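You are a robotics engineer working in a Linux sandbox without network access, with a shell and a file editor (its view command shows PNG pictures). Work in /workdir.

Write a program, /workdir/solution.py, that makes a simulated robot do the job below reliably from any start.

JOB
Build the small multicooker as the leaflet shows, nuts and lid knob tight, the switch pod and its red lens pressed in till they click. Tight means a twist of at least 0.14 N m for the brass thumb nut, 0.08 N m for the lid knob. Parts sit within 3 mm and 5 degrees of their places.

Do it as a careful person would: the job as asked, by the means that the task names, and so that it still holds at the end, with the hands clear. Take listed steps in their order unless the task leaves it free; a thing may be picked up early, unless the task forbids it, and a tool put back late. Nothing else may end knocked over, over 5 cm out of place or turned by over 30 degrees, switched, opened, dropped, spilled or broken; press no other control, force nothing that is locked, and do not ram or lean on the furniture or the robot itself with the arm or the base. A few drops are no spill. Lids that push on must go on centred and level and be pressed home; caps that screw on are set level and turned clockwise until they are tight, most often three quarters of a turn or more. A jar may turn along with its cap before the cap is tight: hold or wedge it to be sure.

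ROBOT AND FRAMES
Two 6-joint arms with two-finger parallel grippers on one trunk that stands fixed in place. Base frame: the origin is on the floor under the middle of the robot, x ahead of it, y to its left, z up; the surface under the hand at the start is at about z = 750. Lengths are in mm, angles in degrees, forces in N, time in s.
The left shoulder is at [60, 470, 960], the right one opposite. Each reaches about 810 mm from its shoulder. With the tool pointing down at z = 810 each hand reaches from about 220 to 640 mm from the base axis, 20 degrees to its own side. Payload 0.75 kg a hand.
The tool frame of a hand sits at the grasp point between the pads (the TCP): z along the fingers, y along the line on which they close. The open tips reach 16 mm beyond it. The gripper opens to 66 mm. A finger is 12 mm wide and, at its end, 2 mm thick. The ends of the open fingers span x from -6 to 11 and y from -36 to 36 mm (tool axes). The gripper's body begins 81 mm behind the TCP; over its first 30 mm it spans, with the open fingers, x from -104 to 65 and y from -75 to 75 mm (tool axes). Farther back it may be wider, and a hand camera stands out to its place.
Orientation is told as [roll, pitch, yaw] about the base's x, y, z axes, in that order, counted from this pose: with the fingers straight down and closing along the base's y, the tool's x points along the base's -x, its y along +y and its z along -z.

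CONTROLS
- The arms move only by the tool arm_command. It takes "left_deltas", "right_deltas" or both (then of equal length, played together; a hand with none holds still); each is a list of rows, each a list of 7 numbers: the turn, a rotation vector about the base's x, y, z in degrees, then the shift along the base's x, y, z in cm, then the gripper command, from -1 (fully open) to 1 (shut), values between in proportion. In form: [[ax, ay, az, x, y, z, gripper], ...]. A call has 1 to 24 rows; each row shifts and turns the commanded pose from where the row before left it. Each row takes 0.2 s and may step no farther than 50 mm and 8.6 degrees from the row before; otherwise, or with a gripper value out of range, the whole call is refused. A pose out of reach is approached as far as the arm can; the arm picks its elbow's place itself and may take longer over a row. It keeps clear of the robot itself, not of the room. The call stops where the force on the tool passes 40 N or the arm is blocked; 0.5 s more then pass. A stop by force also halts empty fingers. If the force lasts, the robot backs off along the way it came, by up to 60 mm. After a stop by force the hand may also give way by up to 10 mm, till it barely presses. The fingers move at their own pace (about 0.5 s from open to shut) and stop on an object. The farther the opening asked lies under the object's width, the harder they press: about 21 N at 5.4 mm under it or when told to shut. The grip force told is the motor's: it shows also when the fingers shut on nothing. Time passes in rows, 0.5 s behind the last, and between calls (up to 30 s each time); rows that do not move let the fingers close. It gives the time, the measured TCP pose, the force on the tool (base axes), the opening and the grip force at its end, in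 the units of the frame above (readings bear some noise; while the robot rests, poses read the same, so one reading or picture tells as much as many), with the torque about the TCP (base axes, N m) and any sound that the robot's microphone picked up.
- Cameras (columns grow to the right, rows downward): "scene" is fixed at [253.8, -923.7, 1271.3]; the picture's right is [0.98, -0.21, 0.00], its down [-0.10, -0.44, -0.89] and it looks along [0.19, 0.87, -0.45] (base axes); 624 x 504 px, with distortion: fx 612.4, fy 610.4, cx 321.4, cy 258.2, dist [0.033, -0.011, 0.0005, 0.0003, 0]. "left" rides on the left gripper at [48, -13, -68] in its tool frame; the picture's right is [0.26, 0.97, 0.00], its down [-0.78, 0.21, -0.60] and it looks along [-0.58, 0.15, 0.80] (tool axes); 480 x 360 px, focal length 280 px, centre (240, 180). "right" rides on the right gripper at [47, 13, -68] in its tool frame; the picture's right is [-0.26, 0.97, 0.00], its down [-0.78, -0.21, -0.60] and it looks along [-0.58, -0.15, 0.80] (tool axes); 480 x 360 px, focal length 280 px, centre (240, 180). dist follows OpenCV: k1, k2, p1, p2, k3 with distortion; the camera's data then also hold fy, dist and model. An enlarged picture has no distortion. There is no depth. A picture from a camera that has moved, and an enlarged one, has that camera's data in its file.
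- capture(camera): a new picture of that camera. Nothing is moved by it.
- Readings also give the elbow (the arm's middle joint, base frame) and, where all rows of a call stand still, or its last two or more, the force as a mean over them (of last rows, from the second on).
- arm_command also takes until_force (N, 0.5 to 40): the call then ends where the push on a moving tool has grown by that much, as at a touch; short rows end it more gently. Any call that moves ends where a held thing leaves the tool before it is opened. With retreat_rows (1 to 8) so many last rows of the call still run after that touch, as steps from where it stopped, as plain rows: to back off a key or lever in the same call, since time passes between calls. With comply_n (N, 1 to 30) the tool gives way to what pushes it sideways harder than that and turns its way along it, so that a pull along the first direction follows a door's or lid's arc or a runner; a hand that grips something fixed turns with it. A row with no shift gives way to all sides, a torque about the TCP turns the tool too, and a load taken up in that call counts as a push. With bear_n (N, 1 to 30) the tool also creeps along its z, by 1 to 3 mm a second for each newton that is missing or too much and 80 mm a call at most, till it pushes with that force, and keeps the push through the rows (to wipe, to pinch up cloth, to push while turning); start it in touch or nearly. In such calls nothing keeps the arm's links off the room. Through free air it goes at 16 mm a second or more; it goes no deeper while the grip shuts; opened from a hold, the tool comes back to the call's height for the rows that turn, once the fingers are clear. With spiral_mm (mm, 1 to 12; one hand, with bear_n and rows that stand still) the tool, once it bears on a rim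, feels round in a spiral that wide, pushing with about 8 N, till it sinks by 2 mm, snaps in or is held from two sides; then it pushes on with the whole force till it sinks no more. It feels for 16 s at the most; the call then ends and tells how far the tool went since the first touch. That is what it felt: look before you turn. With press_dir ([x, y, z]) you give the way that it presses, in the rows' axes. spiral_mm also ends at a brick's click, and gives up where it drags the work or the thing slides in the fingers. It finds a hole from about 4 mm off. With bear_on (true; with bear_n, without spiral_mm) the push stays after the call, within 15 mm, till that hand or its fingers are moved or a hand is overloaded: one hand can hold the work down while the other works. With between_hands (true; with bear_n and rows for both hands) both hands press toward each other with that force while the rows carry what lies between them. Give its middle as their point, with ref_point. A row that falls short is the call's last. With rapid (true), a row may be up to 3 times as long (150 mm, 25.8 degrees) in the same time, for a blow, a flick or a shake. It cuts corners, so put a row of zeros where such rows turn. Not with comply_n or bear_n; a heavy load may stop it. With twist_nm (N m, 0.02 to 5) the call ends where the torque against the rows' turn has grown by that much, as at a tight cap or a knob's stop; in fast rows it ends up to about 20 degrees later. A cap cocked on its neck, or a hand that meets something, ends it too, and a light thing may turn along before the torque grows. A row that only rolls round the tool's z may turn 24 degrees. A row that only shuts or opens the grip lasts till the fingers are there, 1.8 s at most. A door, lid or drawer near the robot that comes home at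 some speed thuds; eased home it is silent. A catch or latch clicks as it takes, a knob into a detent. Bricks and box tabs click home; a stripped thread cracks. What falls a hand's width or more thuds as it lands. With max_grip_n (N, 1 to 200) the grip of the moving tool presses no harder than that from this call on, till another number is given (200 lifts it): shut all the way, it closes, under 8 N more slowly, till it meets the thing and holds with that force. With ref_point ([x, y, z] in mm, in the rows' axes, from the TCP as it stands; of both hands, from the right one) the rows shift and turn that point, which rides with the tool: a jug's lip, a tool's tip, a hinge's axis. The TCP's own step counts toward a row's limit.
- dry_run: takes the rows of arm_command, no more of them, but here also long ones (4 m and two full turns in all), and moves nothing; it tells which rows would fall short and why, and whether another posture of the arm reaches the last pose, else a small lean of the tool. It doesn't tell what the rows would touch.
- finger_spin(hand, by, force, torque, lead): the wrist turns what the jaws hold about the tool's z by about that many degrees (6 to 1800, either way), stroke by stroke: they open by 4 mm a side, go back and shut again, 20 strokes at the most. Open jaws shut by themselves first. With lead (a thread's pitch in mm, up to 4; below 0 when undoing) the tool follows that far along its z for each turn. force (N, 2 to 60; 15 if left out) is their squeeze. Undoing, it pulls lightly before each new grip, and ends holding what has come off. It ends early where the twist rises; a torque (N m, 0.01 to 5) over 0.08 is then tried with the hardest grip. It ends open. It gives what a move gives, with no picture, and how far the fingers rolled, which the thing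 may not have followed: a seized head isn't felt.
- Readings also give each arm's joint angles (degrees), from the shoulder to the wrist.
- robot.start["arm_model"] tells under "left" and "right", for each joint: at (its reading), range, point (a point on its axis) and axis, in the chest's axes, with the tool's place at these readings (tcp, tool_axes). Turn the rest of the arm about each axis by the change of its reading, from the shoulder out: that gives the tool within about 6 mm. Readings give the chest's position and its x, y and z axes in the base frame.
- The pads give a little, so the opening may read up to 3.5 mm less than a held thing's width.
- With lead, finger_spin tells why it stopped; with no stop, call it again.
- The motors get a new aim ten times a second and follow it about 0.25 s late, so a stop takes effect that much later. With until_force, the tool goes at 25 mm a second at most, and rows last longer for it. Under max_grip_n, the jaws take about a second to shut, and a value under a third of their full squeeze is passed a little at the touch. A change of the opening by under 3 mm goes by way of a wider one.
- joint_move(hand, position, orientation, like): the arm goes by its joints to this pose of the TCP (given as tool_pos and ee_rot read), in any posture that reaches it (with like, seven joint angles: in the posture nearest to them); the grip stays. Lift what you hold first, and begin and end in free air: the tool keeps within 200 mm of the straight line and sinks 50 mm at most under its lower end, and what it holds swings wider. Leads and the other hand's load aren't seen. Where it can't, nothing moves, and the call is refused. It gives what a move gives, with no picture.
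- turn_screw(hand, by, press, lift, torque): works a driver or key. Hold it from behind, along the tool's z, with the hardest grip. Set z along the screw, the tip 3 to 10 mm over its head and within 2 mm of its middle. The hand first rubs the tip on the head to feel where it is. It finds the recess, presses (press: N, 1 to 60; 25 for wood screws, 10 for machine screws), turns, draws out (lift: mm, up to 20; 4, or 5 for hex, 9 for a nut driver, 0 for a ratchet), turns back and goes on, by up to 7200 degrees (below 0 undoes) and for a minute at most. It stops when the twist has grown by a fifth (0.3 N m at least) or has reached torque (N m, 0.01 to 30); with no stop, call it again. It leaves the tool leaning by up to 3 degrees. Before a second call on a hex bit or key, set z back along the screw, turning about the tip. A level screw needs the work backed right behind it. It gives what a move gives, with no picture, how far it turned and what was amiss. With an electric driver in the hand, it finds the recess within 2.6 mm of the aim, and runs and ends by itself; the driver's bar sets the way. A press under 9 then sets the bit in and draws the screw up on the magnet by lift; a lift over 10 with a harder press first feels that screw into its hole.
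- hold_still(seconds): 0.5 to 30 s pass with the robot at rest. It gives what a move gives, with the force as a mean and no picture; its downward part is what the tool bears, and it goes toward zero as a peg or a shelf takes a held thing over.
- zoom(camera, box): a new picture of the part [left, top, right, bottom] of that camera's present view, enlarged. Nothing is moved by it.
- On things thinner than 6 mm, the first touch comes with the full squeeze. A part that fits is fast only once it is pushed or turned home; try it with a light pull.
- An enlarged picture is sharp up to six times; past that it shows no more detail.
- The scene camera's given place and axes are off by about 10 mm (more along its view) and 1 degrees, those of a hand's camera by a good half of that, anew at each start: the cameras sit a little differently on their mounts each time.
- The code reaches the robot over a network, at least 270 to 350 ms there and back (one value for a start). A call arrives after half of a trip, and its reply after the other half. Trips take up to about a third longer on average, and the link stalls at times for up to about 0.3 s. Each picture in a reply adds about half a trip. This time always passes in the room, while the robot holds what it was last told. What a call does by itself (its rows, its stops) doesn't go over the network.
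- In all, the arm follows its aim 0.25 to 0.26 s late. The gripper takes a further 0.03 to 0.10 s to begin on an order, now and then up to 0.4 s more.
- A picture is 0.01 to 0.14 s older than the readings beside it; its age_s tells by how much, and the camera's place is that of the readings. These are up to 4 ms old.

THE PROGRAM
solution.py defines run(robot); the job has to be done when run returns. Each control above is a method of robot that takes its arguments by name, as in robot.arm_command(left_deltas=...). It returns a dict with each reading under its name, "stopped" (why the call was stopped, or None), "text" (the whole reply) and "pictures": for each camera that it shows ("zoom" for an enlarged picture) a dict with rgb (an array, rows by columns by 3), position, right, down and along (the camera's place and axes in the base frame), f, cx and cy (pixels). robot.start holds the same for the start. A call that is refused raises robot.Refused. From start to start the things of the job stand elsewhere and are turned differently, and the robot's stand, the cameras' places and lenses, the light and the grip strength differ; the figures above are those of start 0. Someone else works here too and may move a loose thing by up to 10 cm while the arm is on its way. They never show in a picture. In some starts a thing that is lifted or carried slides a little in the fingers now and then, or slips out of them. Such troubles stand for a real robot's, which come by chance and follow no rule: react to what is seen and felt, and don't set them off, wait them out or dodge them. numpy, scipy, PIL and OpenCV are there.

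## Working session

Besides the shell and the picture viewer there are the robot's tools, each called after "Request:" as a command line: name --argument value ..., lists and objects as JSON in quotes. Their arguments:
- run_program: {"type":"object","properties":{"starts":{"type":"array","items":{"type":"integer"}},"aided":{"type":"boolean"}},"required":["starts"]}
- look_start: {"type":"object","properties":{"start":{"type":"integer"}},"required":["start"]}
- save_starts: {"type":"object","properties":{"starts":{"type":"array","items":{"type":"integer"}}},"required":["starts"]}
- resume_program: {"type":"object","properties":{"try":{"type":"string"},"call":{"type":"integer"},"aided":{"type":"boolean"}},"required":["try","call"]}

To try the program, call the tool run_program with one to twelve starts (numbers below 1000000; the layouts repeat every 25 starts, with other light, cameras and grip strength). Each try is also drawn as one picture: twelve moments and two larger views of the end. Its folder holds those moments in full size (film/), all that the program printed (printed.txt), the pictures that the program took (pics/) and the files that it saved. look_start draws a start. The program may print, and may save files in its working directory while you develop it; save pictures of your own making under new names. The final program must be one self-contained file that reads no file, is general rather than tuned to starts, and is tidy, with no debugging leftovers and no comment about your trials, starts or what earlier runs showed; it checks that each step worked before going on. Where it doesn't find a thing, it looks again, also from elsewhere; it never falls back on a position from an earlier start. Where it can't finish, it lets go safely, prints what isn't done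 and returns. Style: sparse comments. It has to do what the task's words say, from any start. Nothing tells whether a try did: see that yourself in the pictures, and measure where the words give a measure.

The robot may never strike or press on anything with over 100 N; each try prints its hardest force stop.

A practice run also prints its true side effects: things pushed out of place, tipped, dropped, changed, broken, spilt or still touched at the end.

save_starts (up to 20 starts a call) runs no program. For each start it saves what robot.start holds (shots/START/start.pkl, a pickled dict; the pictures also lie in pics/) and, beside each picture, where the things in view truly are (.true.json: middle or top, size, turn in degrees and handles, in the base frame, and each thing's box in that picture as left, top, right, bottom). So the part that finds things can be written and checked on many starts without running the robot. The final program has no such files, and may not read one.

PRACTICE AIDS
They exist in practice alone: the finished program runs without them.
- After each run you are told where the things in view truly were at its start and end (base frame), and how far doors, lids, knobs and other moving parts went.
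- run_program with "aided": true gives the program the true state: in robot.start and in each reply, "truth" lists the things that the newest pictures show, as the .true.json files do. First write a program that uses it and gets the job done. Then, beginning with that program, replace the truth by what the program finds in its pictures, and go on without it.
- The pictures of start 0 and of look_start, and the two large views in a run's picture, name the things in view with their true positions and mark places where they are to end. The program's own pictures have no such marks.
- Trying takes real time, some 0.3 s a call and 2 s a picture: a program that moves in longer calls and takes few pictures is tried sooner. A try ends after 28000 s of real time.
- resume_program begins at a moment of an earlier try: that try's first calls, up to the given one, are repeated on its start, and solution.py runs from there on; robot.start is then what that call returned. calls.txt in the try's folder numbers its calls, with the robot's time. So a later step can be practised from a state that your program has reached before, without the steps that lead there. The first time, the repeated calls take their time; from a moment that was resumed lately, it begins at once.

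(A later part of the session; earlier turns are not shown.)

```bash
cd /workdir && cat src/a_geom.py src/b_calib.py src/e_rig.py
```

```text
"""Builds the small multicooker with two arms, guided by the hand cameras."""
import functools
import itertools

import cv2
import numpy as np
from scipy.spatial import ConvexHull
from scipy.spatial.transform import Rotation

MAT_Z, TABLE_Z = 762.0, 750.0
EX, EY, EZ = np.eye(3)


# ---------------------------------------------------------------- poses

def rot(axis, degrees):
    """Rotation matrices about x (0), y (1) or z (2), for one angle or an array of them."""
    a = np.radians(degrees)
    i, j = (axis + 1) % 3, (axis + 2) % 3
    R = np.zeros(np.shape(a) + (3, 3))
    R[..., axis, axis] = 1
    R[..., i, i] = R[..., j, j] = np.cos(a)
    R[..., j, i] = np.sin(a)
    R[..., i, j] = -np.sin(a)
    return R


def rotvec(degrees):
    return cv2.Rodrigues(np.radians(np.asarray(degrees, float)))[0]


def turn_of(R):
    return Rotation.from_matrix(R).as_rotvec(degrees=True)


def turn_to(a, b):
    """The least turn that brings the direction a to b."""
    return rotvec(unit(np.cross(a, b)) * np.degrees(np.arctan2(norm(np.cross(a, b)), a @ b)))


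def pose(p=(0, 0, 0), R=np.eye(3)):
    p = np.asarray(p, float)
    T = np.zeros(np.broadcast_shapes(p.shape[:-1], R.shape[:-2]) + (4, 4))
    T[..., :3, :3], T[..., :3, 3], T[..., 3, 3] = R, p, 1
    return T


def inv(T):
    R = np.swapaxes(T[..., :3, :3], -1, -2)
    return pose(-(R @ T[..., :3, 3:])[..., 0], R)


def apply(T, points):
    return np.asarray(points, float) @ np.swapaxes(T[..., :3, :3], -1, -2) + (
        T[..., None, :3, 3] if T.ndim > 2 else T[:3, 3])


def shifted(T, offset):
    return pose(T[..., :3, 3] + offset, T[..., :3, :3])


def nudged(T, step, pivot=None):
    """T turned by step[:3] (degrees) about the pivot, then shifted by step[3:]."""
    pivot = T[:3, 3] if pivot is None else pivot
    R = rotvec(step[:3])
    return pose(R @ (T[:3, 3] - pivot) + pivot + step[3:], R @ T[:3, :3])


def gap(A, B):
    """The turn and the shift that lead from A to B."""
    return np.r_[turn_of(B[:3, :3] @ A[:3, :3].T), B[:3, 3] - A[:3, 3]]


def norm(v):
    return np.sqrt(np.einsum("...k,...k->...", v, v))


def unit(v):
    return v / np.maximum(norm(v), 1e-9)[..., None]


def wrap(degrees, period=360.0):
    return (degrees + period / 2) % period - period / 2


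def heading(v):
    return np.degrees(np.arctan2(v[..., 1], v[..., 0]))


def tilt_of(T):
    return np.degrees(np.arccos(np.clip(T[..., 2, 2], -1, 1)))


def tool_axes(yaw, lean=0.0):
    """Fingers down, closing across the heading `yaw`, their tips leaning that way by `lean`."""
    return rot(2, yaw) @ rot(1, 180.0 - np.asarray(lean, float))


# ---------------------------------------------------------------- kinematics

UPPER, UPPER_BEND, FORE, HAND = 305.94, 11.31, 300.0, 199.7
JOINT_LOW = np.array([-170, -100, 16, -165, 10, -170.0])
JOINT_HIGH = np.array([170, 70, 170, 165, 122, 170.0])


class Chain:
    """The six joints of one arm; the left one is the mirror image of the right."""

    def __init__(self, side, shoulder):
        self.side, self.shoulder = side, np.asarray(shoulder, float)

    def links(self, q):
        q = np.moveaxis(np.asarray(q, float), -1, 0)
        waist = rot(2, self.side * q[0])
        fore = waist @ rot(1, q[1] + q[2])
        elbow = self.shoulder + UPPER * (waist @ rot(1, q[1] + UPPER_BEND))[..., 2]
        wrist = elbow + FORE * fore[..., 2]
        rolled = fore @ rot(2, self.side * q[3])
        R = rolled @ rot(1, q[4]) @ rot(2, self.side * q[5])
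        return waist, fore, rolled, elbow, wrist, pose(wrist + HAND * R[..., 2], R)

    def forward(self, q):
        return self.links(q)[-1]

    def inverse(self, T):
        """Joint angles for the tool poses T; an arm too short gets an elbow angle under its limit."""
        R = T[..., :3, :3]
        d = T[..., :3, 3] - HAND * R[..., 2] - self.shoulder
        reach = norm(d)
        bend = np.arccos(np.clip((reach ** 2 - UPPER ** 2 - FORE ** 2) / (2 * UPPER * FORE), -1, 1))
        upper = np.arctan2(norm(d[..., :2]), d[..., 2]) - np.arctan2(FORE * np.sin(bend), UPPER + FORE * np.cos(bend))
        waist, lift, elbow = heading(d), np.degrees(upper) - UPPER_BEND, np.degrees(bend) + UPPER_BEND
        M = np.swapaxes(rot(2, waist) @ rot(1, lift + elbow), -1, -2) @ R
        roll, spin = heading(M[..., :, 2]), np.degrees(np.arctan2(M[..., 2, 1], -M[..., 2, 0]))
        return np.stack([self.side * waist, lift, elbow, self.side * roll, tilt_of(M), self.side * spin], -1)

    def jacobian(self, q, point):
        """Turn (degrees) and shift of `point` (mm) per degree of each joint, and the joints' load."""
        waist, fore, rolled, elbow, wrist, T = self.links(q)
        axes = np.array([self.side * EZ, waist[:, 1], waist[:, 1], self.side * fore[:, 2], rolled[:, 1],
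                         self.side * T[:3, 2]])
        pivots = np.array([self.shoulder, self.shoulder, elbow, wrist, wrist, wrist])
        masses = [(0.8, (self.shoulder + elbow) / 2, 2), (0.8, (elbow + wrist) / 2, 3), (0.9, wrist + 80 * T[:3, 2], 6)]
        load = sum(-0.00981 * m * (np.arange(6) < n) * np.sum(np.cross(c - pivots, EZ) * axes, 1) for m, c, n in masses)
        return np.c_[axes, np.radians(np.cross(axes, point - pivots))].T, load


# ---------------------------------------------------------------- pictures and self-calibration

GRID = 50.0
MOUNTS = {"left": pose([47.5, -12.6, -68.4], rot(2, 75.17) @ rot(0, -36.66)),
          "right": pose([47.1, 12.4, -67.1], rot(2, 104.83) @ rot(0, -36.66))}


def sample(image, uv):
    """Bilinear values of the image at picture coordinates of any shape."""
    flat = np.asarray(uv, np.float32).reshape(-1, 2) - 0.5
    count, width = len(flat), 4096
    if count == 0:
        return np.zeros(np.shape(uv)[:-1] + image.shape[2:], np.float32)
    if count > width:
        flat = np.r_[flat, np.zeros((-count % width, 2), np.float32)]
    out = cv2.remap(image, flat.reshape(-1, min(count, width), 2), None, cv2.INTER_LINEAR,
                    borderMode=cv2.BORDER_REPLICATE)
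    return out.reshape((-1,) + image.shape[2:])[:count].reshape(np.shape(uv)[:-1] + image.shape[2:])


def blur(image, sigma):
    return cv2.GaussianBlur(image, (0, 0), sigma)


def mat_pixels(rgb):
    r, g, b = np.moveaxis(np.log(blur(rgb, 1.0) + 4), -1, 0)
    return (b - r > 0.22) & (b - g > 0.08) & (g - r > 0.06) & (b > 3.8)


def grid_marks(rgb):
    """Points on the faint lines of the mat, and the lines' directions there."""
    mat = cv2.erode(mat_pixels(rgb).astype(np.uint8), np.ones((9, 9), np.uint8), borderValue=0) > 0
    if mat.sum() < 1500:
        return np.zeros((0, 2)), np.zeros((0, 2))
    gy, gx = np.gradient(blur(np.log(rgb.sum(2) + 20), 1.4))
    gxy, gxx = np.gradient(gx)
    gyy = np.gradient(gy, axis=0)
    a, b = blur((gyy - gxx) / 2, 1.2), blur(-gxy, 1.2)
    angle = 0.5 * np.arctan2(b, a)
    nx, ny = np.cos(angle), np.sin(angle)
    ridge = -(gxx * nx * nx + 2 * gxy * nx * ny + gyy * ny * ny)
    floor = max(2.5 * np.percentile(np.abs(ridge[mat]), 60), 4e-4)
    rows, cols = np.nonzero(mat & (ridge > floor) & (np.hypot(a, b) > 0.3 * ridge))
    at, across = np.c_[cols, rows] + 0.5, np.c_[nx[rows, cols], ny[rows, cols]]
    mid, low, high = ridge[rows, cols], sample(ridge, at - across), sample(ridge, at + across)
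    peak = (mid > low) & (mid >= high)
    at = at[peak] + across[peak] * (0.5 * (low - high)[peak] / (low - 2 * mid + high)[peak])[:, None]
    return at, across[peak][:, ::-1] * [-1, 1]


def fit_grid(rays, line_rays, f, camera, spread, lines_at):
    """Fits the camera's pose to the mat's grid, given the covariance `spread` of the guess `camera`.

    Returns the step from the guess, the information that the grid holds about it and the count of
    points that agree, or None. The shift is known only up to whole squares.
    """
    def hits(T, directions):
        w = directions @ T[:3, :3].T
        depth = (MAT_Z - T[2, 3]) / np.minimum(w[:, 2], -1e-3)
        return w * depth[:, None], depth

    def errors(step):
        T = nudged(camera, step)
        arm, depth = hits(T, rays)
        off = wrap((arm + T[:3, 3])[index, axis] - lines_at[axis], GRID)
        slope = np.eye(3)[axis] - np.outer(arm[index, axis] / arm[:, 2], EZ)
        scale = f / depth / norm(slope)
        return off, scale, np.c_[np.radians(np.cross(arm, slope)), slope] * scale[:, None]

    arm, depth = hits(camera, rays)
    course = heading(hits(camera, line_rays)[0] - arm)
    loose = np.sqrt(np.diag(spread)[:3]).max() > 0.8
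    keep = (np.abs(wrap(course, 90)) < (16 if loose else 10)) & (depth < 450)
    rays, axis = rays[keep], (np.abs(wrap(course[keep], 180)) < 45).astype(int)
    index = np.arange(len(rays))
    if min(np.sum(axis == 0), np.sum(axis == 1)) < 25:
        return None
    prior, best = np.linalg.inv(spread), None
    prior[3:5], prior[:, 3:5] = 0, 0
    prior[:3, :3] = np.linalg.inv(spread[:3, :3])
    prior[:3, 5], prior[5, :3], prior[5, 5] = 0, 0, 1 / spread[5, 5]
    for turn in itertools.product(*[(0, -4, 4) if loose else (0,)] * 3):
        step = np.r_[turn, 0, 0, 0.0]
        phase = np.exp(2j * np.pi * errors(step)[0] / GRID)
        step[3:5] = [-np.angle(phase[axis == k].sum()) * GRID / (2 * np.pi) for k in (0, 1)]
        for width in (12, 8, 6, 4, 3, 2, 1.5, 1, 0.7, 0.5, 0.4, 0.4):
            off, scale, J = errors(step)
            weight = 0.25 / (width ** 2 + (off * scale) ** 2) / (1 + (off * scale / (4 * width)) ** 4)
            info = J.T @ (J * weight[:, None])
            step -= np.linalg.solve(info + prior + 1e-6 * np.eye(6), J.T @ (weight * off * scale) + prior @ step)
        agree = np.abs(off * scale) < 0.8
        if min(agree[axis == 0].sum(), agree[axis == 1].sum()) > 20 and (best is None or agree.sum() > best[2]):
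            best = step, info, int(agree.sum())
    return best if best and best[2] > max(70, 0.35 * len(rays)) else None


class Calibration:
    """Learns, from the grid, how far the joints and cameras of both arms truly lie from their readings.

    Each arm has six joint offsets, four sags under load and five mount errors; the last two
    values tell where the grid's lines lie.
    """
    PRIOR = np.diag(np.square([0.7, 0.6, 0.6, 2.5, 2.5, 3, 0.1, 0.2, 0.5, 0.5, 0.6, 0.6, 5, 5, 5] * 2 + [40, 40]))
    SLOP = np.diag(np.square([0.17, 0.17, 0.12, 0.6, 0.6, 0.6]))

    def __init__(self, chains):
        self.chains = chains
        self.x, self.P = np.zeros(32), self.PRIOR

    @staticmethod
    def span(hand):
        return slice(0, 15) if hand == "left" else slice(15, 30)

    def joint_errors(self, hand, q):
        x = self.x[self.span(hand)]
        return x[:6] + np.r_[0, x[6:10], 0] * self.chains[hand].jacobian(q, np.zeros(3))[1]

    def mount(self, hand):
        x = self.x[self.span(hand)]
        return nudged(MOUNTS[hand], np.r_[x[10:12], 0, x[12:]])

    def tool(self, hand, q):
        return self.chains[hand].forward(q + self.joint_errors(hand, q))

    def camera(self, hand, q):
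        """The camera's pose at the readings q, and how it depends on the values learnt."""
        tool = self.tool(hand, q)
        camera = tool @ self.mount(hand)
        J, load = self.chains[hand].jacobian(q + self.joint_errors(hand, q), camera[:3, 3])
        H = np.zeros((6, 32))
        H[:, self.span(hand)] = np.c_[J, (J * load)[:, 1:5], np.kron(np.eye(2), tool[:3, :3])[:, [0, 1, 3, 4, 5]]]
        H[3, 30] = H[4, 31] = -1
        return camera, H

    def measure(self, hand, q, picture, slop):
        """The pose that the grid gives the camera, up to whole squares, and its covariance."""
        camera, H = self.camera(hand, q)
        at, along = grid_marks(picture["rgb"].astype(np.float32))
        rays, line_rays = (np.c_[(uv - [picture["cx"], picture["cy"]]) / picture["f"], np.ones(len(uv))]
                           for uv in (at, at + along))
        fit = fit_grid(rays, line_rays, picture["f"], camera, H @ self.P @ H.T + slop, self.x[30:])
        if fit is None:
            return None
        return (shifted(nudged(camera, fit[0]), np.r_[-self.x[30:], 0]),
                np.linalg.inv(fit[1] + np.diag([0.04] * 3 + [1e-3] * 3)))

    def options(self, hand, q, measured, noise):
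        """For each way to count the squares: its cost, the camera's pose and what it would teach."""
        camera, H = self.camera(hand, q)
        step = gap(camera, shifted(measured, np.r_[self.x[30:], 0]))
        step[3:5] = wrap(step[3:5], GRID)
        gate = np.linalg.inv(H @ self.P @ H.T + noise)
        gain = self.P @ H.T @ gate
        steps = [step + np.r_[0, 0, 0, i, j, 0] * GRID for i in (-1, 0, 1) for j in (-1, 0, 1)]
        return sorted(((s @ gate @ s, s, self.x + gain @ s, self.P - gain @ H @ self.P) for s in steps),
                      key=lambda option: option[0])

    def begin(self, shots):
        """Calibrates from the first pictures (hand, readings, picture), trying how their squares may count."""
        self.x, self.P = np.zeros(32), self.PRIOR
        seen = [(hand, q) + fit for hand, q, picture in shots for fit in [self.measure(hand, q, picture, self.SLOP)] if fit]
        beam = [(0.0, self.x, self.P, [])]
        for hand, q, measured, noise in sorted(seen, key=lambda s: np.trace(s[3])):
            grown = [(cost + 40, x, P, used) for cost, x, P, used in beam]
            for cost, self.x, self.P, used in beam:
                grown += [(cost + c, x, P, used + [(hand, q, measured, noise)])
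                          for c, _, x, P in self.options(hand, q, measured, noise + 3 * self.SLOP)[:4]]
            beam = sorted(grown, key=lambda b: b[0])[:30]
        _, self.x, _, used = beam[0]
        for _ in range(3):
            info = np.linalg.inv(self.PRIOR)
            pull = -info @ self.x
            for hand, q, measured, noise in used:
                H, weight = self.camera(hand, q)[1], np.linalg.inv(noise + self.SLOP)
                info += H.T @ weight @ H
                pull += H.T @ weight @ self.options(hand, q, measured, noise + self.SLOP)[0][1]
            self.P = np.linalg.inv(info)
            self.x = self.x + self.P @ pull
        self.P = self.P - self.P[:, 30:] @ np.linalg.solve(self.P[30:, 30:], self.P[30:])
        return {hand: sum(u[0] == hand for u in used) for hand in self.chains}

    def pin(self, hand, shift):
        """Takes in that the hand's camera sits this far from where it was believed to."""
        H = np.eye(32)[self.span(hand)][12:]
        gain = self.P @ H.T @ np.linalg.inv(H @ self.P @ H.T + 0.04 * np.eye(3))
        self.x, self.P = self.x + gain @ shift, self.P - gain @ H @ self.P

    def locate(self, hand, q, picture, learn):
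        """The true pose of the camera that took the picture, or None where too little grid shows."""
        slop = self.SLOP * (1 if learn else 6)
        fit = self.measure(hand, q, picture, slop)
        if fit is None:
            return None
        camera, H = self.camera(hand, q)
        spread = H @ self.P @ H.T + slop
        cost, step, x, P = self.options(hand, q, fit[0], fit[1] + slop)[0]
        if cost > 80:
            return None
        if learn and cost < 30:
            self.x, self.P = x, P
        return nudged(camera, spread @ np.linalg.solve(spread + fit[1], step))


# ---------------------------------------------------------------- the arms

PLAY = np.array([0.26, 0.6, 0.33, 0.02, 0.05, 0.25])
SLACK = np.array([0.05, 0.1, 0.1, 0.15, 0.3, 0.2])
SAG = np.array([0, 0.17, 0.06, 0, 0, 0])
FULL_OPEN = 66.0


class Hand:
    """One arm. Poses given to it and told by it are true ones, not readings.

    `aim` is where the joints would come to rest but for their friction, which acts like play.
    """

    def __init__(self, rig, name):
        self.rig, self.name = rig, name
        self.chain = rig.cal.chains[name]
        self.read(rig.robot.start)
        self.aim = self.q
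        self.drift = np.eye(4)
        self.width = FULL_OPEN
        self.held = self.hold = self.grip = None

    def read(self, reply):
        roll, pitch, yaw = reply[self.name + "_ee_rot"]
        told = pose(reply[self.name + "_tool_pos"], rot(2, yaw) @ rot(1, pitch) @ rot(0, roll) @ rot(1, 180))
        angles = np.delete(reply[self.name + "_joint angles"], 2)
        T, trust = self.chain.forward(angles), np.array([1, 1, 1, 0.1, 0.1, 0.1])
        J = self.chain.jacobian(angles, T[:3, 3])[0]
        self.q = angles + np.linalg.solve(J.T * trust @ J + np.eye(6), J.T * trust @ gap(T, told))
        self.opening = reply[self.name + "_opening"]
        self.force = np.array(reply.get(self.name + "_mean force", reply[self.name + "_contact_force"]))

    def tool_at(self, q):
        return self.drift @ self.chain.forward(q + self.rig.cal.joint_errors(self.name, q.reshape(-1, 6)[-1]))

    @property
    def tool(self):
        return self.tool_at(self.q)

    @property
    def camera(self):
        return self.tool @ self.rig.cal.mount(self.name)

    def readings_for(self, T):
        """The joint readings at which the tool truly has the poses T."""
        q = self.chain.inverse(inv(self.drift) @ T)
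        return q - self.rig.cal.joint_errors(self.name, q.reshape(-1, 6)[-1])

    def reaches(self, T, spare=0.0):
        q = self.readings_for(T)
        return np.all((q > JOINT_LOW + spare) & (q < JOINT_HIGH - spare), axis=-1)

    def track(self, goal, start=None, step=45.0, straight=False):
        """Joint readings, one for each row, from `start` to the true pose `goal`."""
        q0 = self.q if start is None else start
        share = np.linspace(0, 1, 25)[:, None]
        if straight:
            origin = self.tool_at(q0)
            whole = gap(origin, goal) * share
            turns = Rotation.from_rotvec(whole[:, :3], degrees=True).as_matrix()
            way = self.readings_for(pose(origin[:3, 3] + whole[:, 3:], turns @ origin[:3, :3]))
            way += (1 - share) * (q0 - way[0])
        else:
            way = q0 + share * (self.readings_for(goal) - q0)
        poses = self.chain.forward(way)
        turns = Rotation.from_matrix(poses[1:, :3, :3] @ np.swapaxes(poses[:-1, :3, :3], 1, 2)).magnitude()
        cost = np.maximum(norm(np.diff(poses[:, :3, 3], axis=0)) / step, np.degrees(turns) / min(7.2, 1 + step / 3))
        cost = np.r_[0, np.cumsum(cost + 1e-6)]
        marks = np.linspace(0, cost[-1], int(np.ceil(cost[-1])) + 1)[1:]
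        return np.stack([np.interp(marks, cost, way[:, j]) for j in range(6)], -1)

    def steadied(self, way, point):
        """The way with those of the big joints at rest that would hardly turn; the others keep `point` on course."""
        still = np.r_[np.abs(way - self.q).max(0)[:3] < [0.13, 0.2, 0.12], [False] * 3]
        J = self.chain.jacobian(way[-1], point)[0] * np.array([0.8, 0.8, 0.8, 1, 1, 0.6])[:, None]
        skipped = (way - self.q) * still
        return way - skipped + skipped @ (np.linalg.pinv(J * ~still) @ J).T

    def command(self, aim):
        return self.chain.forward(aim - SAG * self.chain.jacobian(aim, EZ)[1])

    def rows_for(self, way):
        """Rows that lead the joints along `way`, each joint's play being taken up as it turns."""
        aim, at, rows = self.aim, self.q, []
        last = self.command(aim)
        for q in way:
            moved = np.abs(q - at) > 0.03
            aim, at = np.where(moved, q + PLAY * np.sign(q - at), aim), np.where(moved, q, at)
            step = gap(last, self.command(aim))
            parts = int(max(norm(step[:3]) / 8.5, norm(step[3:]) / 49.5)) + 1
            rows += [self.row(step / parts)] * parts
            last = nudged(last, step)
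        return rows, aim, at

    def row(self, step=np.zeros(6)):
        return [float(v) for v in (*step[:3], *step[3:] / 10, 1 - 2 * self.width / FULL_OPEN)]


class Rig:
    """The robot: moves the hands and takes pictures."""

    def __init__(self, robot):
        self.robot = robot
        model = robot.start["arm_model"]
        chest = np.round(robot.start["chest position"])
        self.cal = Calibration({name: Chain(side, chest + model[name]["point"][1])
                                for name, side in (("left", -1), ("right", 1))})
        self.hands = [Hand(self, name) for name in ("left", "right")]
        self.reply = robot.start

    def take(self, reply):
        self.reply = reply
        for hand in self.hands:
            if hand.name + "_tool_pos" in reply:
                hand.read(reply)
        return reply

    def send(self, rows, **options):
        """Plays the rows of each hand; returns why that was cut short, or None."""
        count = max(len(r) for r in rows.values())
        rows = {hand: r + [hand.row()] * (count - len(r)) for hand, r in rows.items()}
        for first in range(0, count, 24):
            self.take(self.robot.arm_command(**{hand.name + "_deltas": r[first:first + 24] for hand, r in rows.items()},
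                                             **options))
            if self.reply["stopped"]:
                for hand in rows:
                    hand.aim = hand.q
                return self.reply["stopped"]
        return None

    def follow(self, ways, rest=1, touching=False, **options):
        """Leads each hand along its joint readings; unless it may be touching something, learns from where it ends."""
        plans = {hand: hand.rows_for(way) for hand, way in ways.items()}
        stopped = self.send({hand: plan[0] + [hand.row()] * rest for hand, plan in plans.items()}, **options)
        for hand, (_, aim, at) in plans.items():
            if not stopped:
                learnt = aim + np.array([0.7, 0.7, 0.7, 0.4, 0.4, 0.4]) * (hand.q - at) * (aim != hand.aim)
                hand.aim = aim if touching else np.clip(learnt, hand.q - PLAY - SLACK, hand.q + PLAY + SLACK)
        return stopped

    def line(self, hand, goal, step=12.0, point=None, **options):
        way = hand.track(goal, step=step, straight=True)
        return self.follow({hand: hand.steadied(way, apply(goal, 12 * EZ) if point is None else point)}, **options)

    def set_fingers(self, hand, width, **options):
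        hand.width = float(np.clip(width, 0, FULL_OPEN))
        return self.send({hand: [hand.row()]}, **options)

    def shoot(self, hand, box=None):
        if box is None:
            return self.take(self.robot.capture(camera=hand.name))["pictures"][hand.name]
        return self.take(self.robot.zoom(camera=hand.name, box=[float(v) for v in box]))["pictures"]["zoom"]

    def locate(self, hand, picture, learn=True):
        """Corrects the hand's pose by the grid in the picture; tells whether that could be done."""
        camera = self.cal.locate(hand.name, hand.q, picture, learn)
        if camera is not None:
            hand.drift = camera @ inv(self.cal.camera(hand.name, hand.q)[0])
        return camera is not None
```

```bash
cd /workdir && cat src/c_solids.py src/d_view.py
```

```text
# ---------------------------------------------------------------- solids

def ring_points(radius, z, count):
    a = np.radians((np.arange(count) + 0.5) * 360 / count)
    return np.c_[radius * np.cos(a), radius * np.sin(a), np.full(count, z)]


class Turned:
    """A piece with the cross-section `profile` (radius, height; anticlockwise) about an upright axis.

    A corner given with a third number is rounded by that radius.
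    """

    def __init__(self, colour, profile, at=(0, 0), creases=True):
        self.colour, self.at = colour, np.r_[at, 0.0]
        corners, sharp = [], []
        for before, corner, after in zip(profile[-1:] + profile[:-1], profile, profile[1:] + profile[:1]):
            p = np.array(corner[:2], float)
            a, b = unit(np.array(before[:2]) - p), unit(np.array(after[:2]) - p)
            if len(corner) == 3:
                corners += [p + corner[2] * a, p + 0.29 * corner[2] * (a + b), p + corner[2] * b]
                sharp += [False, creases, False]
            else:
                corners.append(p)
                sharp.append(creases and a @ b > -0.85)
        self.start = np.array(corners)
        self.run = np.roll(self.start, -1, 0) - self.start
        self.normal = unit(self.run[:, ::-1] * [1, -1])
        self.faces = 2 * self.start[:, 0] + self.run[:, 0] > 0
        low, high, radius = self.start[:, 1].min(), self.start[:, 1].max(), self.start[:, 0].max()
        self.centre, self.radius = self.at + EZ * (low + high) / 2, np.hypot(radius, (high - low) / 2)
        self.spacing = np.clip(radius / 6, 0.8, 4)
        edges, skin = [], []
        for k, (r, z) in enumerate(self.start):
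            if r > 0:
                count = int(2 * np.pi * r / self.spacing) + 4
                out = ring_points(1, 0, count)
                sides = [out * n[0] + EZ * n[1] for n in self.normal[[k - 1, k]]]
                edges.append(np.c_[self.at + ring_points(r, z, count), np.cross(EZ, out) * 2 * np.pi * r / count,
                                   sides[0], sides[1], np.full(count, sharp[k])])
            for r, z in self.stations(k, 2 * self.spacing) if self.faces[k] and norm(self.run[k]) > 1.5 else ():
                count = int(np.pi * r / self.spacing) + 3
                skin.append(np.c_[self.at + ring_points(r, z, count),
                                  ring_points(self.normal[k, 0], self.normal[k, 1], count)])
        self.edges, self.skin = np.vstack(edges), np.vstack(skin)
        self.flanks = np.array([np.r_[p, self.run[k] / len(ps), self.normal[k]] for k in np.nonzero(self.faces)[0]
                                for ps in [self.stations(k, self.spacing)] for p in ps if self.normal[k, 0] > 0.1])

    def stations(self, k, spacing):
        count = int(norm(self.run[k]) / spacing) + 1
        return self.start[k] + self.run[k] * ((np.arange(count) + 0.5) / count)[:, None]

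    def limbs(self, eye):
        """Where the sight grazes the curved faces: points, their runs and normals."""
        e = eye - self.at
        r, z, dr, dz, nr, nz = np.tile(self.flanks.T, 2)
        cosine = (r + (z - e[2]) * nz / nr) / max(np.hypot(e[0], e[1]), 1e-6)
        a = np.arctan2(e[1], e[0]) + np.repeat([1, -1], len(self.flanks)) * np.arccos(np.clip(cosine, -1, 1))
        c, s = np.cos(a), np.sin(a)
        return np.array([r * c + self.at[0], r * s + self.at[1], z, dr * c, dr * s, dz, nr * c, nr * s, nz]).T[np.abs(cosine) < 1]

    def blocks(self, points, eye):
        p, d = (points - self.at)[:, None], (eye - points)[:, None]
        (r0, z0), (dr, dz) = self.start[self.faces].T, self.run[self.faces].T
        dz = np.where(np.abs(dz) < 0.01, 0.01, dz)
        u, v = r0 + (p[..., 2] - z0) * dr / dz, d[..., 2] * dr / dz
        a = np.sum(d[..., :2] ** 2, -1) - v * v
        b = np.sum(d[..., :2] * p[..., :2], -1) - u * v
        square = b * b - a * (np.sum(p[..., :2] ** 2, -1) - u * u)
        t = (-b + np.array([1, -1])[:, None, None] * np.sqrt(np.abs(square))) / (a + 1e-12)
        share = (p[..., 2] + t * d[..., 2] - z0) / dz
        return np.any((square > 0) & (t > 0) & (t < 1) & (share >= 0) & (share <= 1), axis=(0, 2))

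    def distance(self, points):
        p = points - self.at
        r, z = norm(p[:, :2])[:, None] - self.start[:, 0], p[:, 2:] - self.start[:, 1]
        dr, dz = self.run.T
        t = np.clip((r * dr + z * dz) / (dr * dr + dz * dz + 1e-9), 0, 1)
        nearest = np.sqrt(((r - t * dr) ** 2 + (z - t * dz) ** 2)[:, self.faces].min(1))
        crossings = ((z < 0) != (z < dz)) & (r < dr * z / np.where(dz == 0, 1, dz))
        return np.where(crossings.sum(1) % 2, -nearest, nearest)


class Block:
    """A convex piece with flat sides, given by its corners."""

    def __init__(self, colour, corners, creases=True):
        self.colour, self.corners = colour, np.asarray(corners, float)
        hull = ConvexHull(self.corners)
        self.planes = np.unique(hull.equations.round(5), axis=0)
        self.low, self.high = self.corners.min(0), self.corners.max(0)
        self.centre, self.radius = (self.low + self.high) / 2, norm(self.high - self.low) / 2
        spacing = np.clip(self.radius / 12, 1, 2.5)
        edges, skin = [], []
        for k, (face, others) in enumerate(zip(hull.simplices, hull.neighbors)):
            normal, ends = hull.equations[k, :3], self.corners[face]
            for i, other in enumerate(others):
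                a, b, beside = ends[i - 1], ends[i - 2], hull.equations[other, :3]
                count = int(norm(b - a) / spacing) + 1
                if other > k and normal @ beside < 0.9999:
                    edges += [np.r_[a + (b - a) * (j + 0.5) / count, (b - a) / count, normal, beside,
                                    creases and normal @ beside < 0.85] for j in range(count)]
            count = int(norm(np.cross(ends[1] - ends[0], ends[2] - ends[0])) / (10 * spacing ** 2) + 0.7)
            for j in range(count):
                u, v = np.sqrt((j + 0.5) / count), (0.5 + 0.618 * j) % 1
                skin.append(np.r_[np.array([1 - u, u * v, u * (1 - v)]) @ ends, normal])
        self.edges, self.skin = np.array(edges), np.reshape(skin, (-1, 6))

    def limbs(self, eye):
        return np.zeros((0, 9))

    def blocks(self, points, eye):
        height = points @ self.planes[:, :3].T + self.planes[:, 3]
        rate = (eye - points) @ self.planes[:, :3].T + 1e-12
        t = -height / rate
        return np.where(rate < 0, t, 0).max(1).clip(0) < np.where(rate > 0, t, 1).min(1).clip(None, 1)

    def distance(self, points):
        outside = norm(np.maximum(np.maximum(self.low - points, points - self.high), 0))
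        height = (points @ self.planes[:, :3].T + self.planes[:, 3]).max(1)
        return np.where(outside > 0, np.maximum(outside, height), height)


def box(colour, xs, ys, zs, turn=0.0, creases=True):
    return Block(colour, np.array(list(itertools.product(xs, ys, zs))) @ rot(2, turn).T, creases)


def walls(colour, xs, ys, zs, thickness):
    """The four walls of an open box with these outer measures."""
    inner = (ys[0] + thickness, ys[1] - thickness)
    return [box(colour, (xs[0], xs[0] + thickness), ys, zs), box(colour, (xs[1] - thickness, xs[1]), ys, zs),
            box(colour, xs, (ys[0], inner[0]), zs), box(colour, xs, (inner[1], ys[1]), zs)]


class Shape:
    """A rigid union of pieces."""

    def __init__(self, *pieces):
        self.pieces = pieces
        edges = np.vstack([p.edges for p in pieces])
        self.points = np.vstack([edges[:, :3]] + [p.skin[:, :3] for p in pieces])
        self.centre = (self.points.min(0) + self.points.max(0)) / 2
        self.radius = norm(self.points - self.centre).max()
        signs = np.array([(1, 1), (1, -1), (-1, 1)])
        free = np.array([self.distance(edges[:, :3] + 0.15 * (a * edges[:, 6:9] + b * edges[:, 9:12])) > 0
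                         for a, b in signs])
        sharp = edges[:, 12] > 0
        edges[sharp, 6:12] *= np.repeat(signs[free.argmax(0)], 3, 1)[sharp]
        self.edges = np.c_[edges, free.sum(0) - 2][np.where(sharp, free.sum(0) % 2 == 1, free[0])]
        self.skin = np.vstack([p.skin for p in pieces])
        self.colours = np.concatenate([np.full(len(p.skin), p.colour) for p in pieces])

    def distance(self, points, within=np.inf):
        """Signed distances of the points; those over `within` may be told as that."""
        found = np.zeros(len(points)) + within
        for piece in self.pieces:
            near = np.nonzero(norm(points - piece.centre) < piece.radius + within)[0]
            if len(near):
                found[near] = np.minimum(found[near], piece.distance(points[near]))
        return found

    def blocks(self, points, eye):
        """Which of the points this shape hides from the eye."""
        hidden, sight = np.zeros(len(points), bool), unit(points - eye)
        for piece in self.pieces:
            along = sight @ (piece.centre - eye)
            near = np.nonzero(~hidden & (np.sum((piece.centre - eye) ** 2) - along ** 2 < piece.radius ** 2))[0]
            if len(near):
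                hidden[near] = piece.blocks(points[near], eye)
        return hidden

    def lines(self, eye, up=EZ, most=500):
        """The edges and limbs that show from the eye.

        Each has a point, its run, a point just off the surface and, for a crease, the way in which
        it gets brighter: faces that look upward are the lighter ones.
        """
        e = self.edges
        facing = [np.sum((eye - e[:, :3]) * e[:, k:k + 3], 1) > 0 for k in (6, 9)]
        apart = e[:, 6:9] - e[:, 9:12]
        lighter = apart * (e[:, 13] * (apart @ up) * facing[0] * facing[1])[:, None]
        found = np.c_[e[:, :6], unit(e[:, 6:9] + e[:, 9:12]), lighter][(facing[0] != facing[1]) | (facing[0] & (e[:, 12] > 0))]
        found = np.vstack([found] + [np.c_[limbs, 0 * limbs[:, :3]] for p in self.pieces for limbs in [p.limbs(eye)]])
        stride = len(found) // most + 1
        found = found[::stride] * np.repeat([1, stride, 1, 1], 3)
        found[:, 6:9] = found[:, :3] + 0.25 * found[:, 6:9]
        return found[~self.blocks(found[:, 6:9], eye)]


# ---------------------------------------------------------------- fitting shapes to pictures

BLUE, WOOD, BRASS, RED, PINK, GREEN, PALE, STEEL, DARK, TABLE = range(10)
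# For each colour, against the mat's: log(r/g), log(b/g) and log(g), then their spreads.
TINTS = np.array([
    (0, 0, -0.2, 0.035, 0.035, 0.4), (0.38, -0.48, 0, 0.07, 0.11, 0.5), (0.4, -0.95, 0, 0.13, 0.24, 0.7),
    (1.1, -0.24, -0.6, 0.25, 0.14, 0.6), (0.56, -0.11, -0.3, 0.15, 0.06, 0.7), (-0.1, -0.28, 0.1, 0.11, 0.06, 0.7),
    (0.21, -0.22, 0.4, 0.05, 0.045, 0.5), (0.19, -0.18, 0.1, 0.045, 0.035, 0.7), (0.24, -0.2, -0.8, 0.08, 0.06, 0.45),
    (0.275, -0.265, 0, 0.025, 0.028, 0.2)], np.float32)


class View:
    """A picture and the pose of its camera; `white` is the mat's colour as that camera sees it."""

    def __init__(self, picture, camera, white=None):
        self.rgb, self.camera, self.back, self.white = picture["rgb"], camera, inv(camera), white
        self.f, self.middle = picture["f"], np.array([picture["cx"], picture["cy"]])
        smooth = blur(self.rgb.astype(np.float32), 0.8)
        self.gy, self.gx = np.gradient(smooth, axis=(0, 1))
        self.faint = 1.2 + 0.012 * blur(smooth.mean(2), 2.0)
        self.free = cv2.copyMakeBorder(np.ones(np.array(self.faint.shape) - 6, np.uint8), 3, 3, 3, 3, cv2.BORDER_CONSTANT)
        self.fields, self.colours, self.hiders = {}, None, []

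    def cover(self, points, mask=None):
        """Marks the outline of the points as hidden."""
        hull = cv2.convexHull(np.clip(self.project(points) - 0.5, -2e4, 2e4).round().astype(np.int32))
        cv2.fillConvexPoly(self.free if mask is None else mask, hull, 0)

    def likeness(self, colour, uv):
        """How much more the picture looks like this colour at these places than like the mat or the table."""
        if self.colours is None:
            r, g, b = np.moveaxis(np.log(cv2.pyrDown(self.rgb) + np.float32(4)) - np.float32(self.white), -1, 0)
            odds = [np.exp(-0.5 * sum(((v - t[k]) / t[k + 3]) ** 2 for k, v in enumerate((r - g, b - g, g)))) for t in TINTS]
            self.colours = [(255 * o / (o + (k != BLUE) * 2 * (odds[BLUE] + odds[TABLE]) + 0.06)).astype(np.uint8)
                            for k, o in enumerate(odds)]
        return sample(self.colours[colour], uv / 2 + 0.25) / 255.0

    def project(self, points):
        p = apply(self.back, points)
        return p[..., :2] * (self.f / np.maximum(p[..., 2:], 1.0)) + self.middle

    def rays(self, uv):
        return np.concatenate([(uv - self.middle) / self.f, np.ones(uv.shape[:-1] + (1,))], -1) @ self.camera[:3, :3].T

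    def on_plane(self, uv, z):
        d = self.rays(uv)
        return self.camera[:3, 3] + d * ((z - self.camera[2, 3]) / np.minimum(d[..., 2], -1e-3))[..., None]

    def frames(self, uv):
        return sample(self.free, uv) > 0

    def shows(self, points, others=()):
        shown = self.frames(self.project(points))
        sight = points[shown] - self.camera[:3, 3]
        far, sight = norm(sight).max(initial=0), unit(sight)
        for shape, T in list(others) + self.hiders:
            centre = apply(T, shape.centre) - self.camera[:3, 3]
            if centre @ centre - min((sight @ centre).max(initial=0), far) ** 2 > shape.radius ** 2 + max(norm(centre) - far, 0) * far * 2:
                continue
            back = inv(T)
            eye, index = apply(back, self.camera[:3, 3]), np.nonzero(shown)[0]
            shown[index] = ~shape.blocks(apply(back, points[index]), eye)
        return shown

    def lines(self, shape, T, others=(), most=500):
        """Those of the shape's lines, in its own frame, that this picture shows."""
        found = shape.lines(apply(inv(T), self.camera[:3, 3]), T[2, :3], most)
        return found[self.shows(apply(T, found[:, 6:9]), others)]

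    def scale(self, point):
        return self.f / max((point - self.camera[:3, 3]) @ self.camera[:3, 2], 20.0)

    def field(self, level):
        """Harmonics of the edges' directions, spread over about 2 ** level pixels."""
        if level not in self.fields:
            a, b = np.sum(self.gx ** 2 - self.gy ** 2, 2), np.sum(2 * self.gx * self.gy, 2)
            size, angle = np.hypot(a, b), np.arctan2(b, a)
            rows, cols = np.indices(size.shape)
            at, across = np.dstack([cols, rows]) + 0.5, np.dstack([np.cos(angle / 2), np.sin(angle / 2)])
            crest = (size >= sample(size, at + across)) & (size >= sample(size, at - across))
            strength = crest * size / (size + (2 * self.faint) ** 2)
            waves = np.dstack([wave(k * angle) * strength for k in (1, 2) for wave in (np.cos, np.sin)])
            for k in range(5):
                waves = cv2.pyrDown(waves) if k > 1 else waves.astype(np.float32)
                self.fields[k] = blur(waves, (1.0, 2.0, 1.9, 1.9, 1.9)[k]) * (1.25 * 2 ** k)
        return self.fields[level]

    def support(self, lines, T, offsets, level):
        """For T shifted by each offset, the length of the lines that lies on edges; and their whole length."""
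        points = apply(T, lines[:, :3])
        run = self.project(points + lines[:, 3:6] @ T[:3, :3].T) - self.project(points)
        angle, length = 2 * np.arctan2(run[:, 0], -run[:, 1]), norm(run)
        p = np.float32(apply(self.back, points)) + np.float32(offsets @ self.camera[:3, :3])[:, None]
        uv = p[..., :2] * (np.float32(self.f) / np.maximum(p[..., 2:], 1)) + np.float32(self.middle)
        waves = sample(self.field(level), (uv - 0.5) / 2 ** max(level - 1, 0) + 0.5)
        agree = np.einsum("onk,kn->on", waves, np.float32([wave(k * angle) for k in (1, 2) for wave in (np.cos, np.sin)]))
        return np.minimum(agree, 1) @ length, length.sum()

    def probe(self, lines, T, pivot, reach):
        """Looks across the lines for edges: the edges' offsets and strengths, how the lines move with T, their lengths."""
        points = apply(T, lines[:, :3])
        uv = self.project(points)
        run = self.project(apply(T, lines[:, :3] + lines[:, 3:6])) - uv
        across = unit(run)[:, ::-1] * [1, -1]
        steps = np.arange(-np.ceil(reach) - 1, np.ceil(reach) + 1.1, 0.7)
        at = uv[:, None] + steps[:, None] * across[:, None]
        gx, gy, (nx, ny) = sample(self.gx, at), sample(self.gy, at), across.T[:, :, None, None]
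        rise = gx * nx + gy * ny
        size, askew = norm(rise), norm(gx * ny - gy * nx)
        lighter = np.sign(np.sum((self.project(apply(T, lines[:, :3] + lines[:, 9:])) - uv) * across, 1))
        contrary = (rise[:, 1:-1].sum(2) * (lighter * (norm(lines[:, 9:]) > 0.5))[:, None]) < 0
        low, mid, high = size[:, :-2], size[:, 1:-1], size[:, 2:]
        crest = (mid > low) & (mid >= high) & (askew[:, 1:-1] < 0.5 * mid)
        offsets = steps[1:-1] + 0.35 * (low - high) / np.minimum(low - 2 * mid + high, -1e-6) * crest
        strength = crest * mid / sample(self.faint, uv)[:, None]
        strength = np.where(contrary, np.minimum(0.2 * strength, 0.7), strength)
        best = np.argsort(-strength, 1)[:, :5]
        local = apply(self.back, points)
        slope = np.c_[across, -np.sum(across * local[:, :2], 1) / local[:, 2]] * (self.f / local[:, 2:]) @ self.camera[:3, :3].T
        return (np.take_along_axis(offsets, best, 1), np.take_along_axis(strength, best, 1),
                np.c_[np.radians(np.cross(points - pivot, slope)), slope], norm(run))


class Fit:
    """A pose found for a shape, its covariance, the share of its lines that lie on edges and their length in pixels."""

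    def __init__(self, T, spread, share, length):
        self.T, self.spread, self.share, self.length = T, spread, share, length


def refine(shape, views, T, guess, spread, others=(), reach=1.5):
    """Draws the pose T onto the edges within `reach` mm, held by the covariance `spread` about `guess`."""
    prior, info, share, length = np.linalg.inv(spread), np.zeros((6, 6)), 0.0, 0.0
    for wide in (reach, reach / 2, 0.0):
        parts = []
        for view in views:
            lines, scale = view.lines(shape, T, others), view.scale(apply(T, shape.centre))
            if len(lines) > 3:
                floor = np.hypot(0.55, 0.1 * scale)
                width = min(max(0.6 * wide * scale, floor), 12)
                parts.append(view.probe(lines, T, T[:3, 3], 2.5 * width) + (np.tile([width, floor], (len(lines), 1)),))
        if not parts:
            return Fit(T, spread, 0.0, 0.0)
        offsets, strength, J, lengths, widths = (np.concatenate(p) for p in zip(*parts))
        clear = strength ** 2 / (strength ** 2 + 2)
        appeal = clear * np.sqrt(strength / (strength.max(1, keepdims=True) + 1e-6))
        weight = np.minimum(lengths / (6 * widths[:, 1]), 1)
        step, off = np.zeros(6), gap(guess, T)
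        for shrink in (1, 1, 0.8, 0.6, 0.5, 0.5):
            width = np.maximum(widths[:, 0] * shrink, widths[:, 1])
            miss = offsets - (J @ step)[:, None]
            near = np.exp(-0.5 * (miss / width[:, None]) ** 2)
            belief = appeal * near / (np.sum(appeal * near, 1, keepdims=True) + 0.15) * (weight / width ** 2)[:, None]
            info = J.T @ (J * belief.sum(1)[:, None])
            step += np.linalg.solve(info + prior, J.T @ np.sum(belief * miss, 1) - prior @ (off + step))
        T = nudged(T, step)
        hit = np.max(clear * np.exp(-0.25 * (miss / widths[:, 1:]) ** 2), 1)
        share, length = np.sum(hit * lengths) / lengths.sum(), lengths.sum()
    return Fit(T, np.linalg.inv(info + prior), share, length)


def spread_of(turn, shift, R=np.eye(3)):
    """A pose's covariance from its turns and shifts about and along the axes R."""
    axes = np.kron(np.eye(2), R)
    return axes @ np.diag(np.square(np.r_[np.broadcast_to(turn, 3), np.broadcast_to(shift, 3)])) @ axes.T
```

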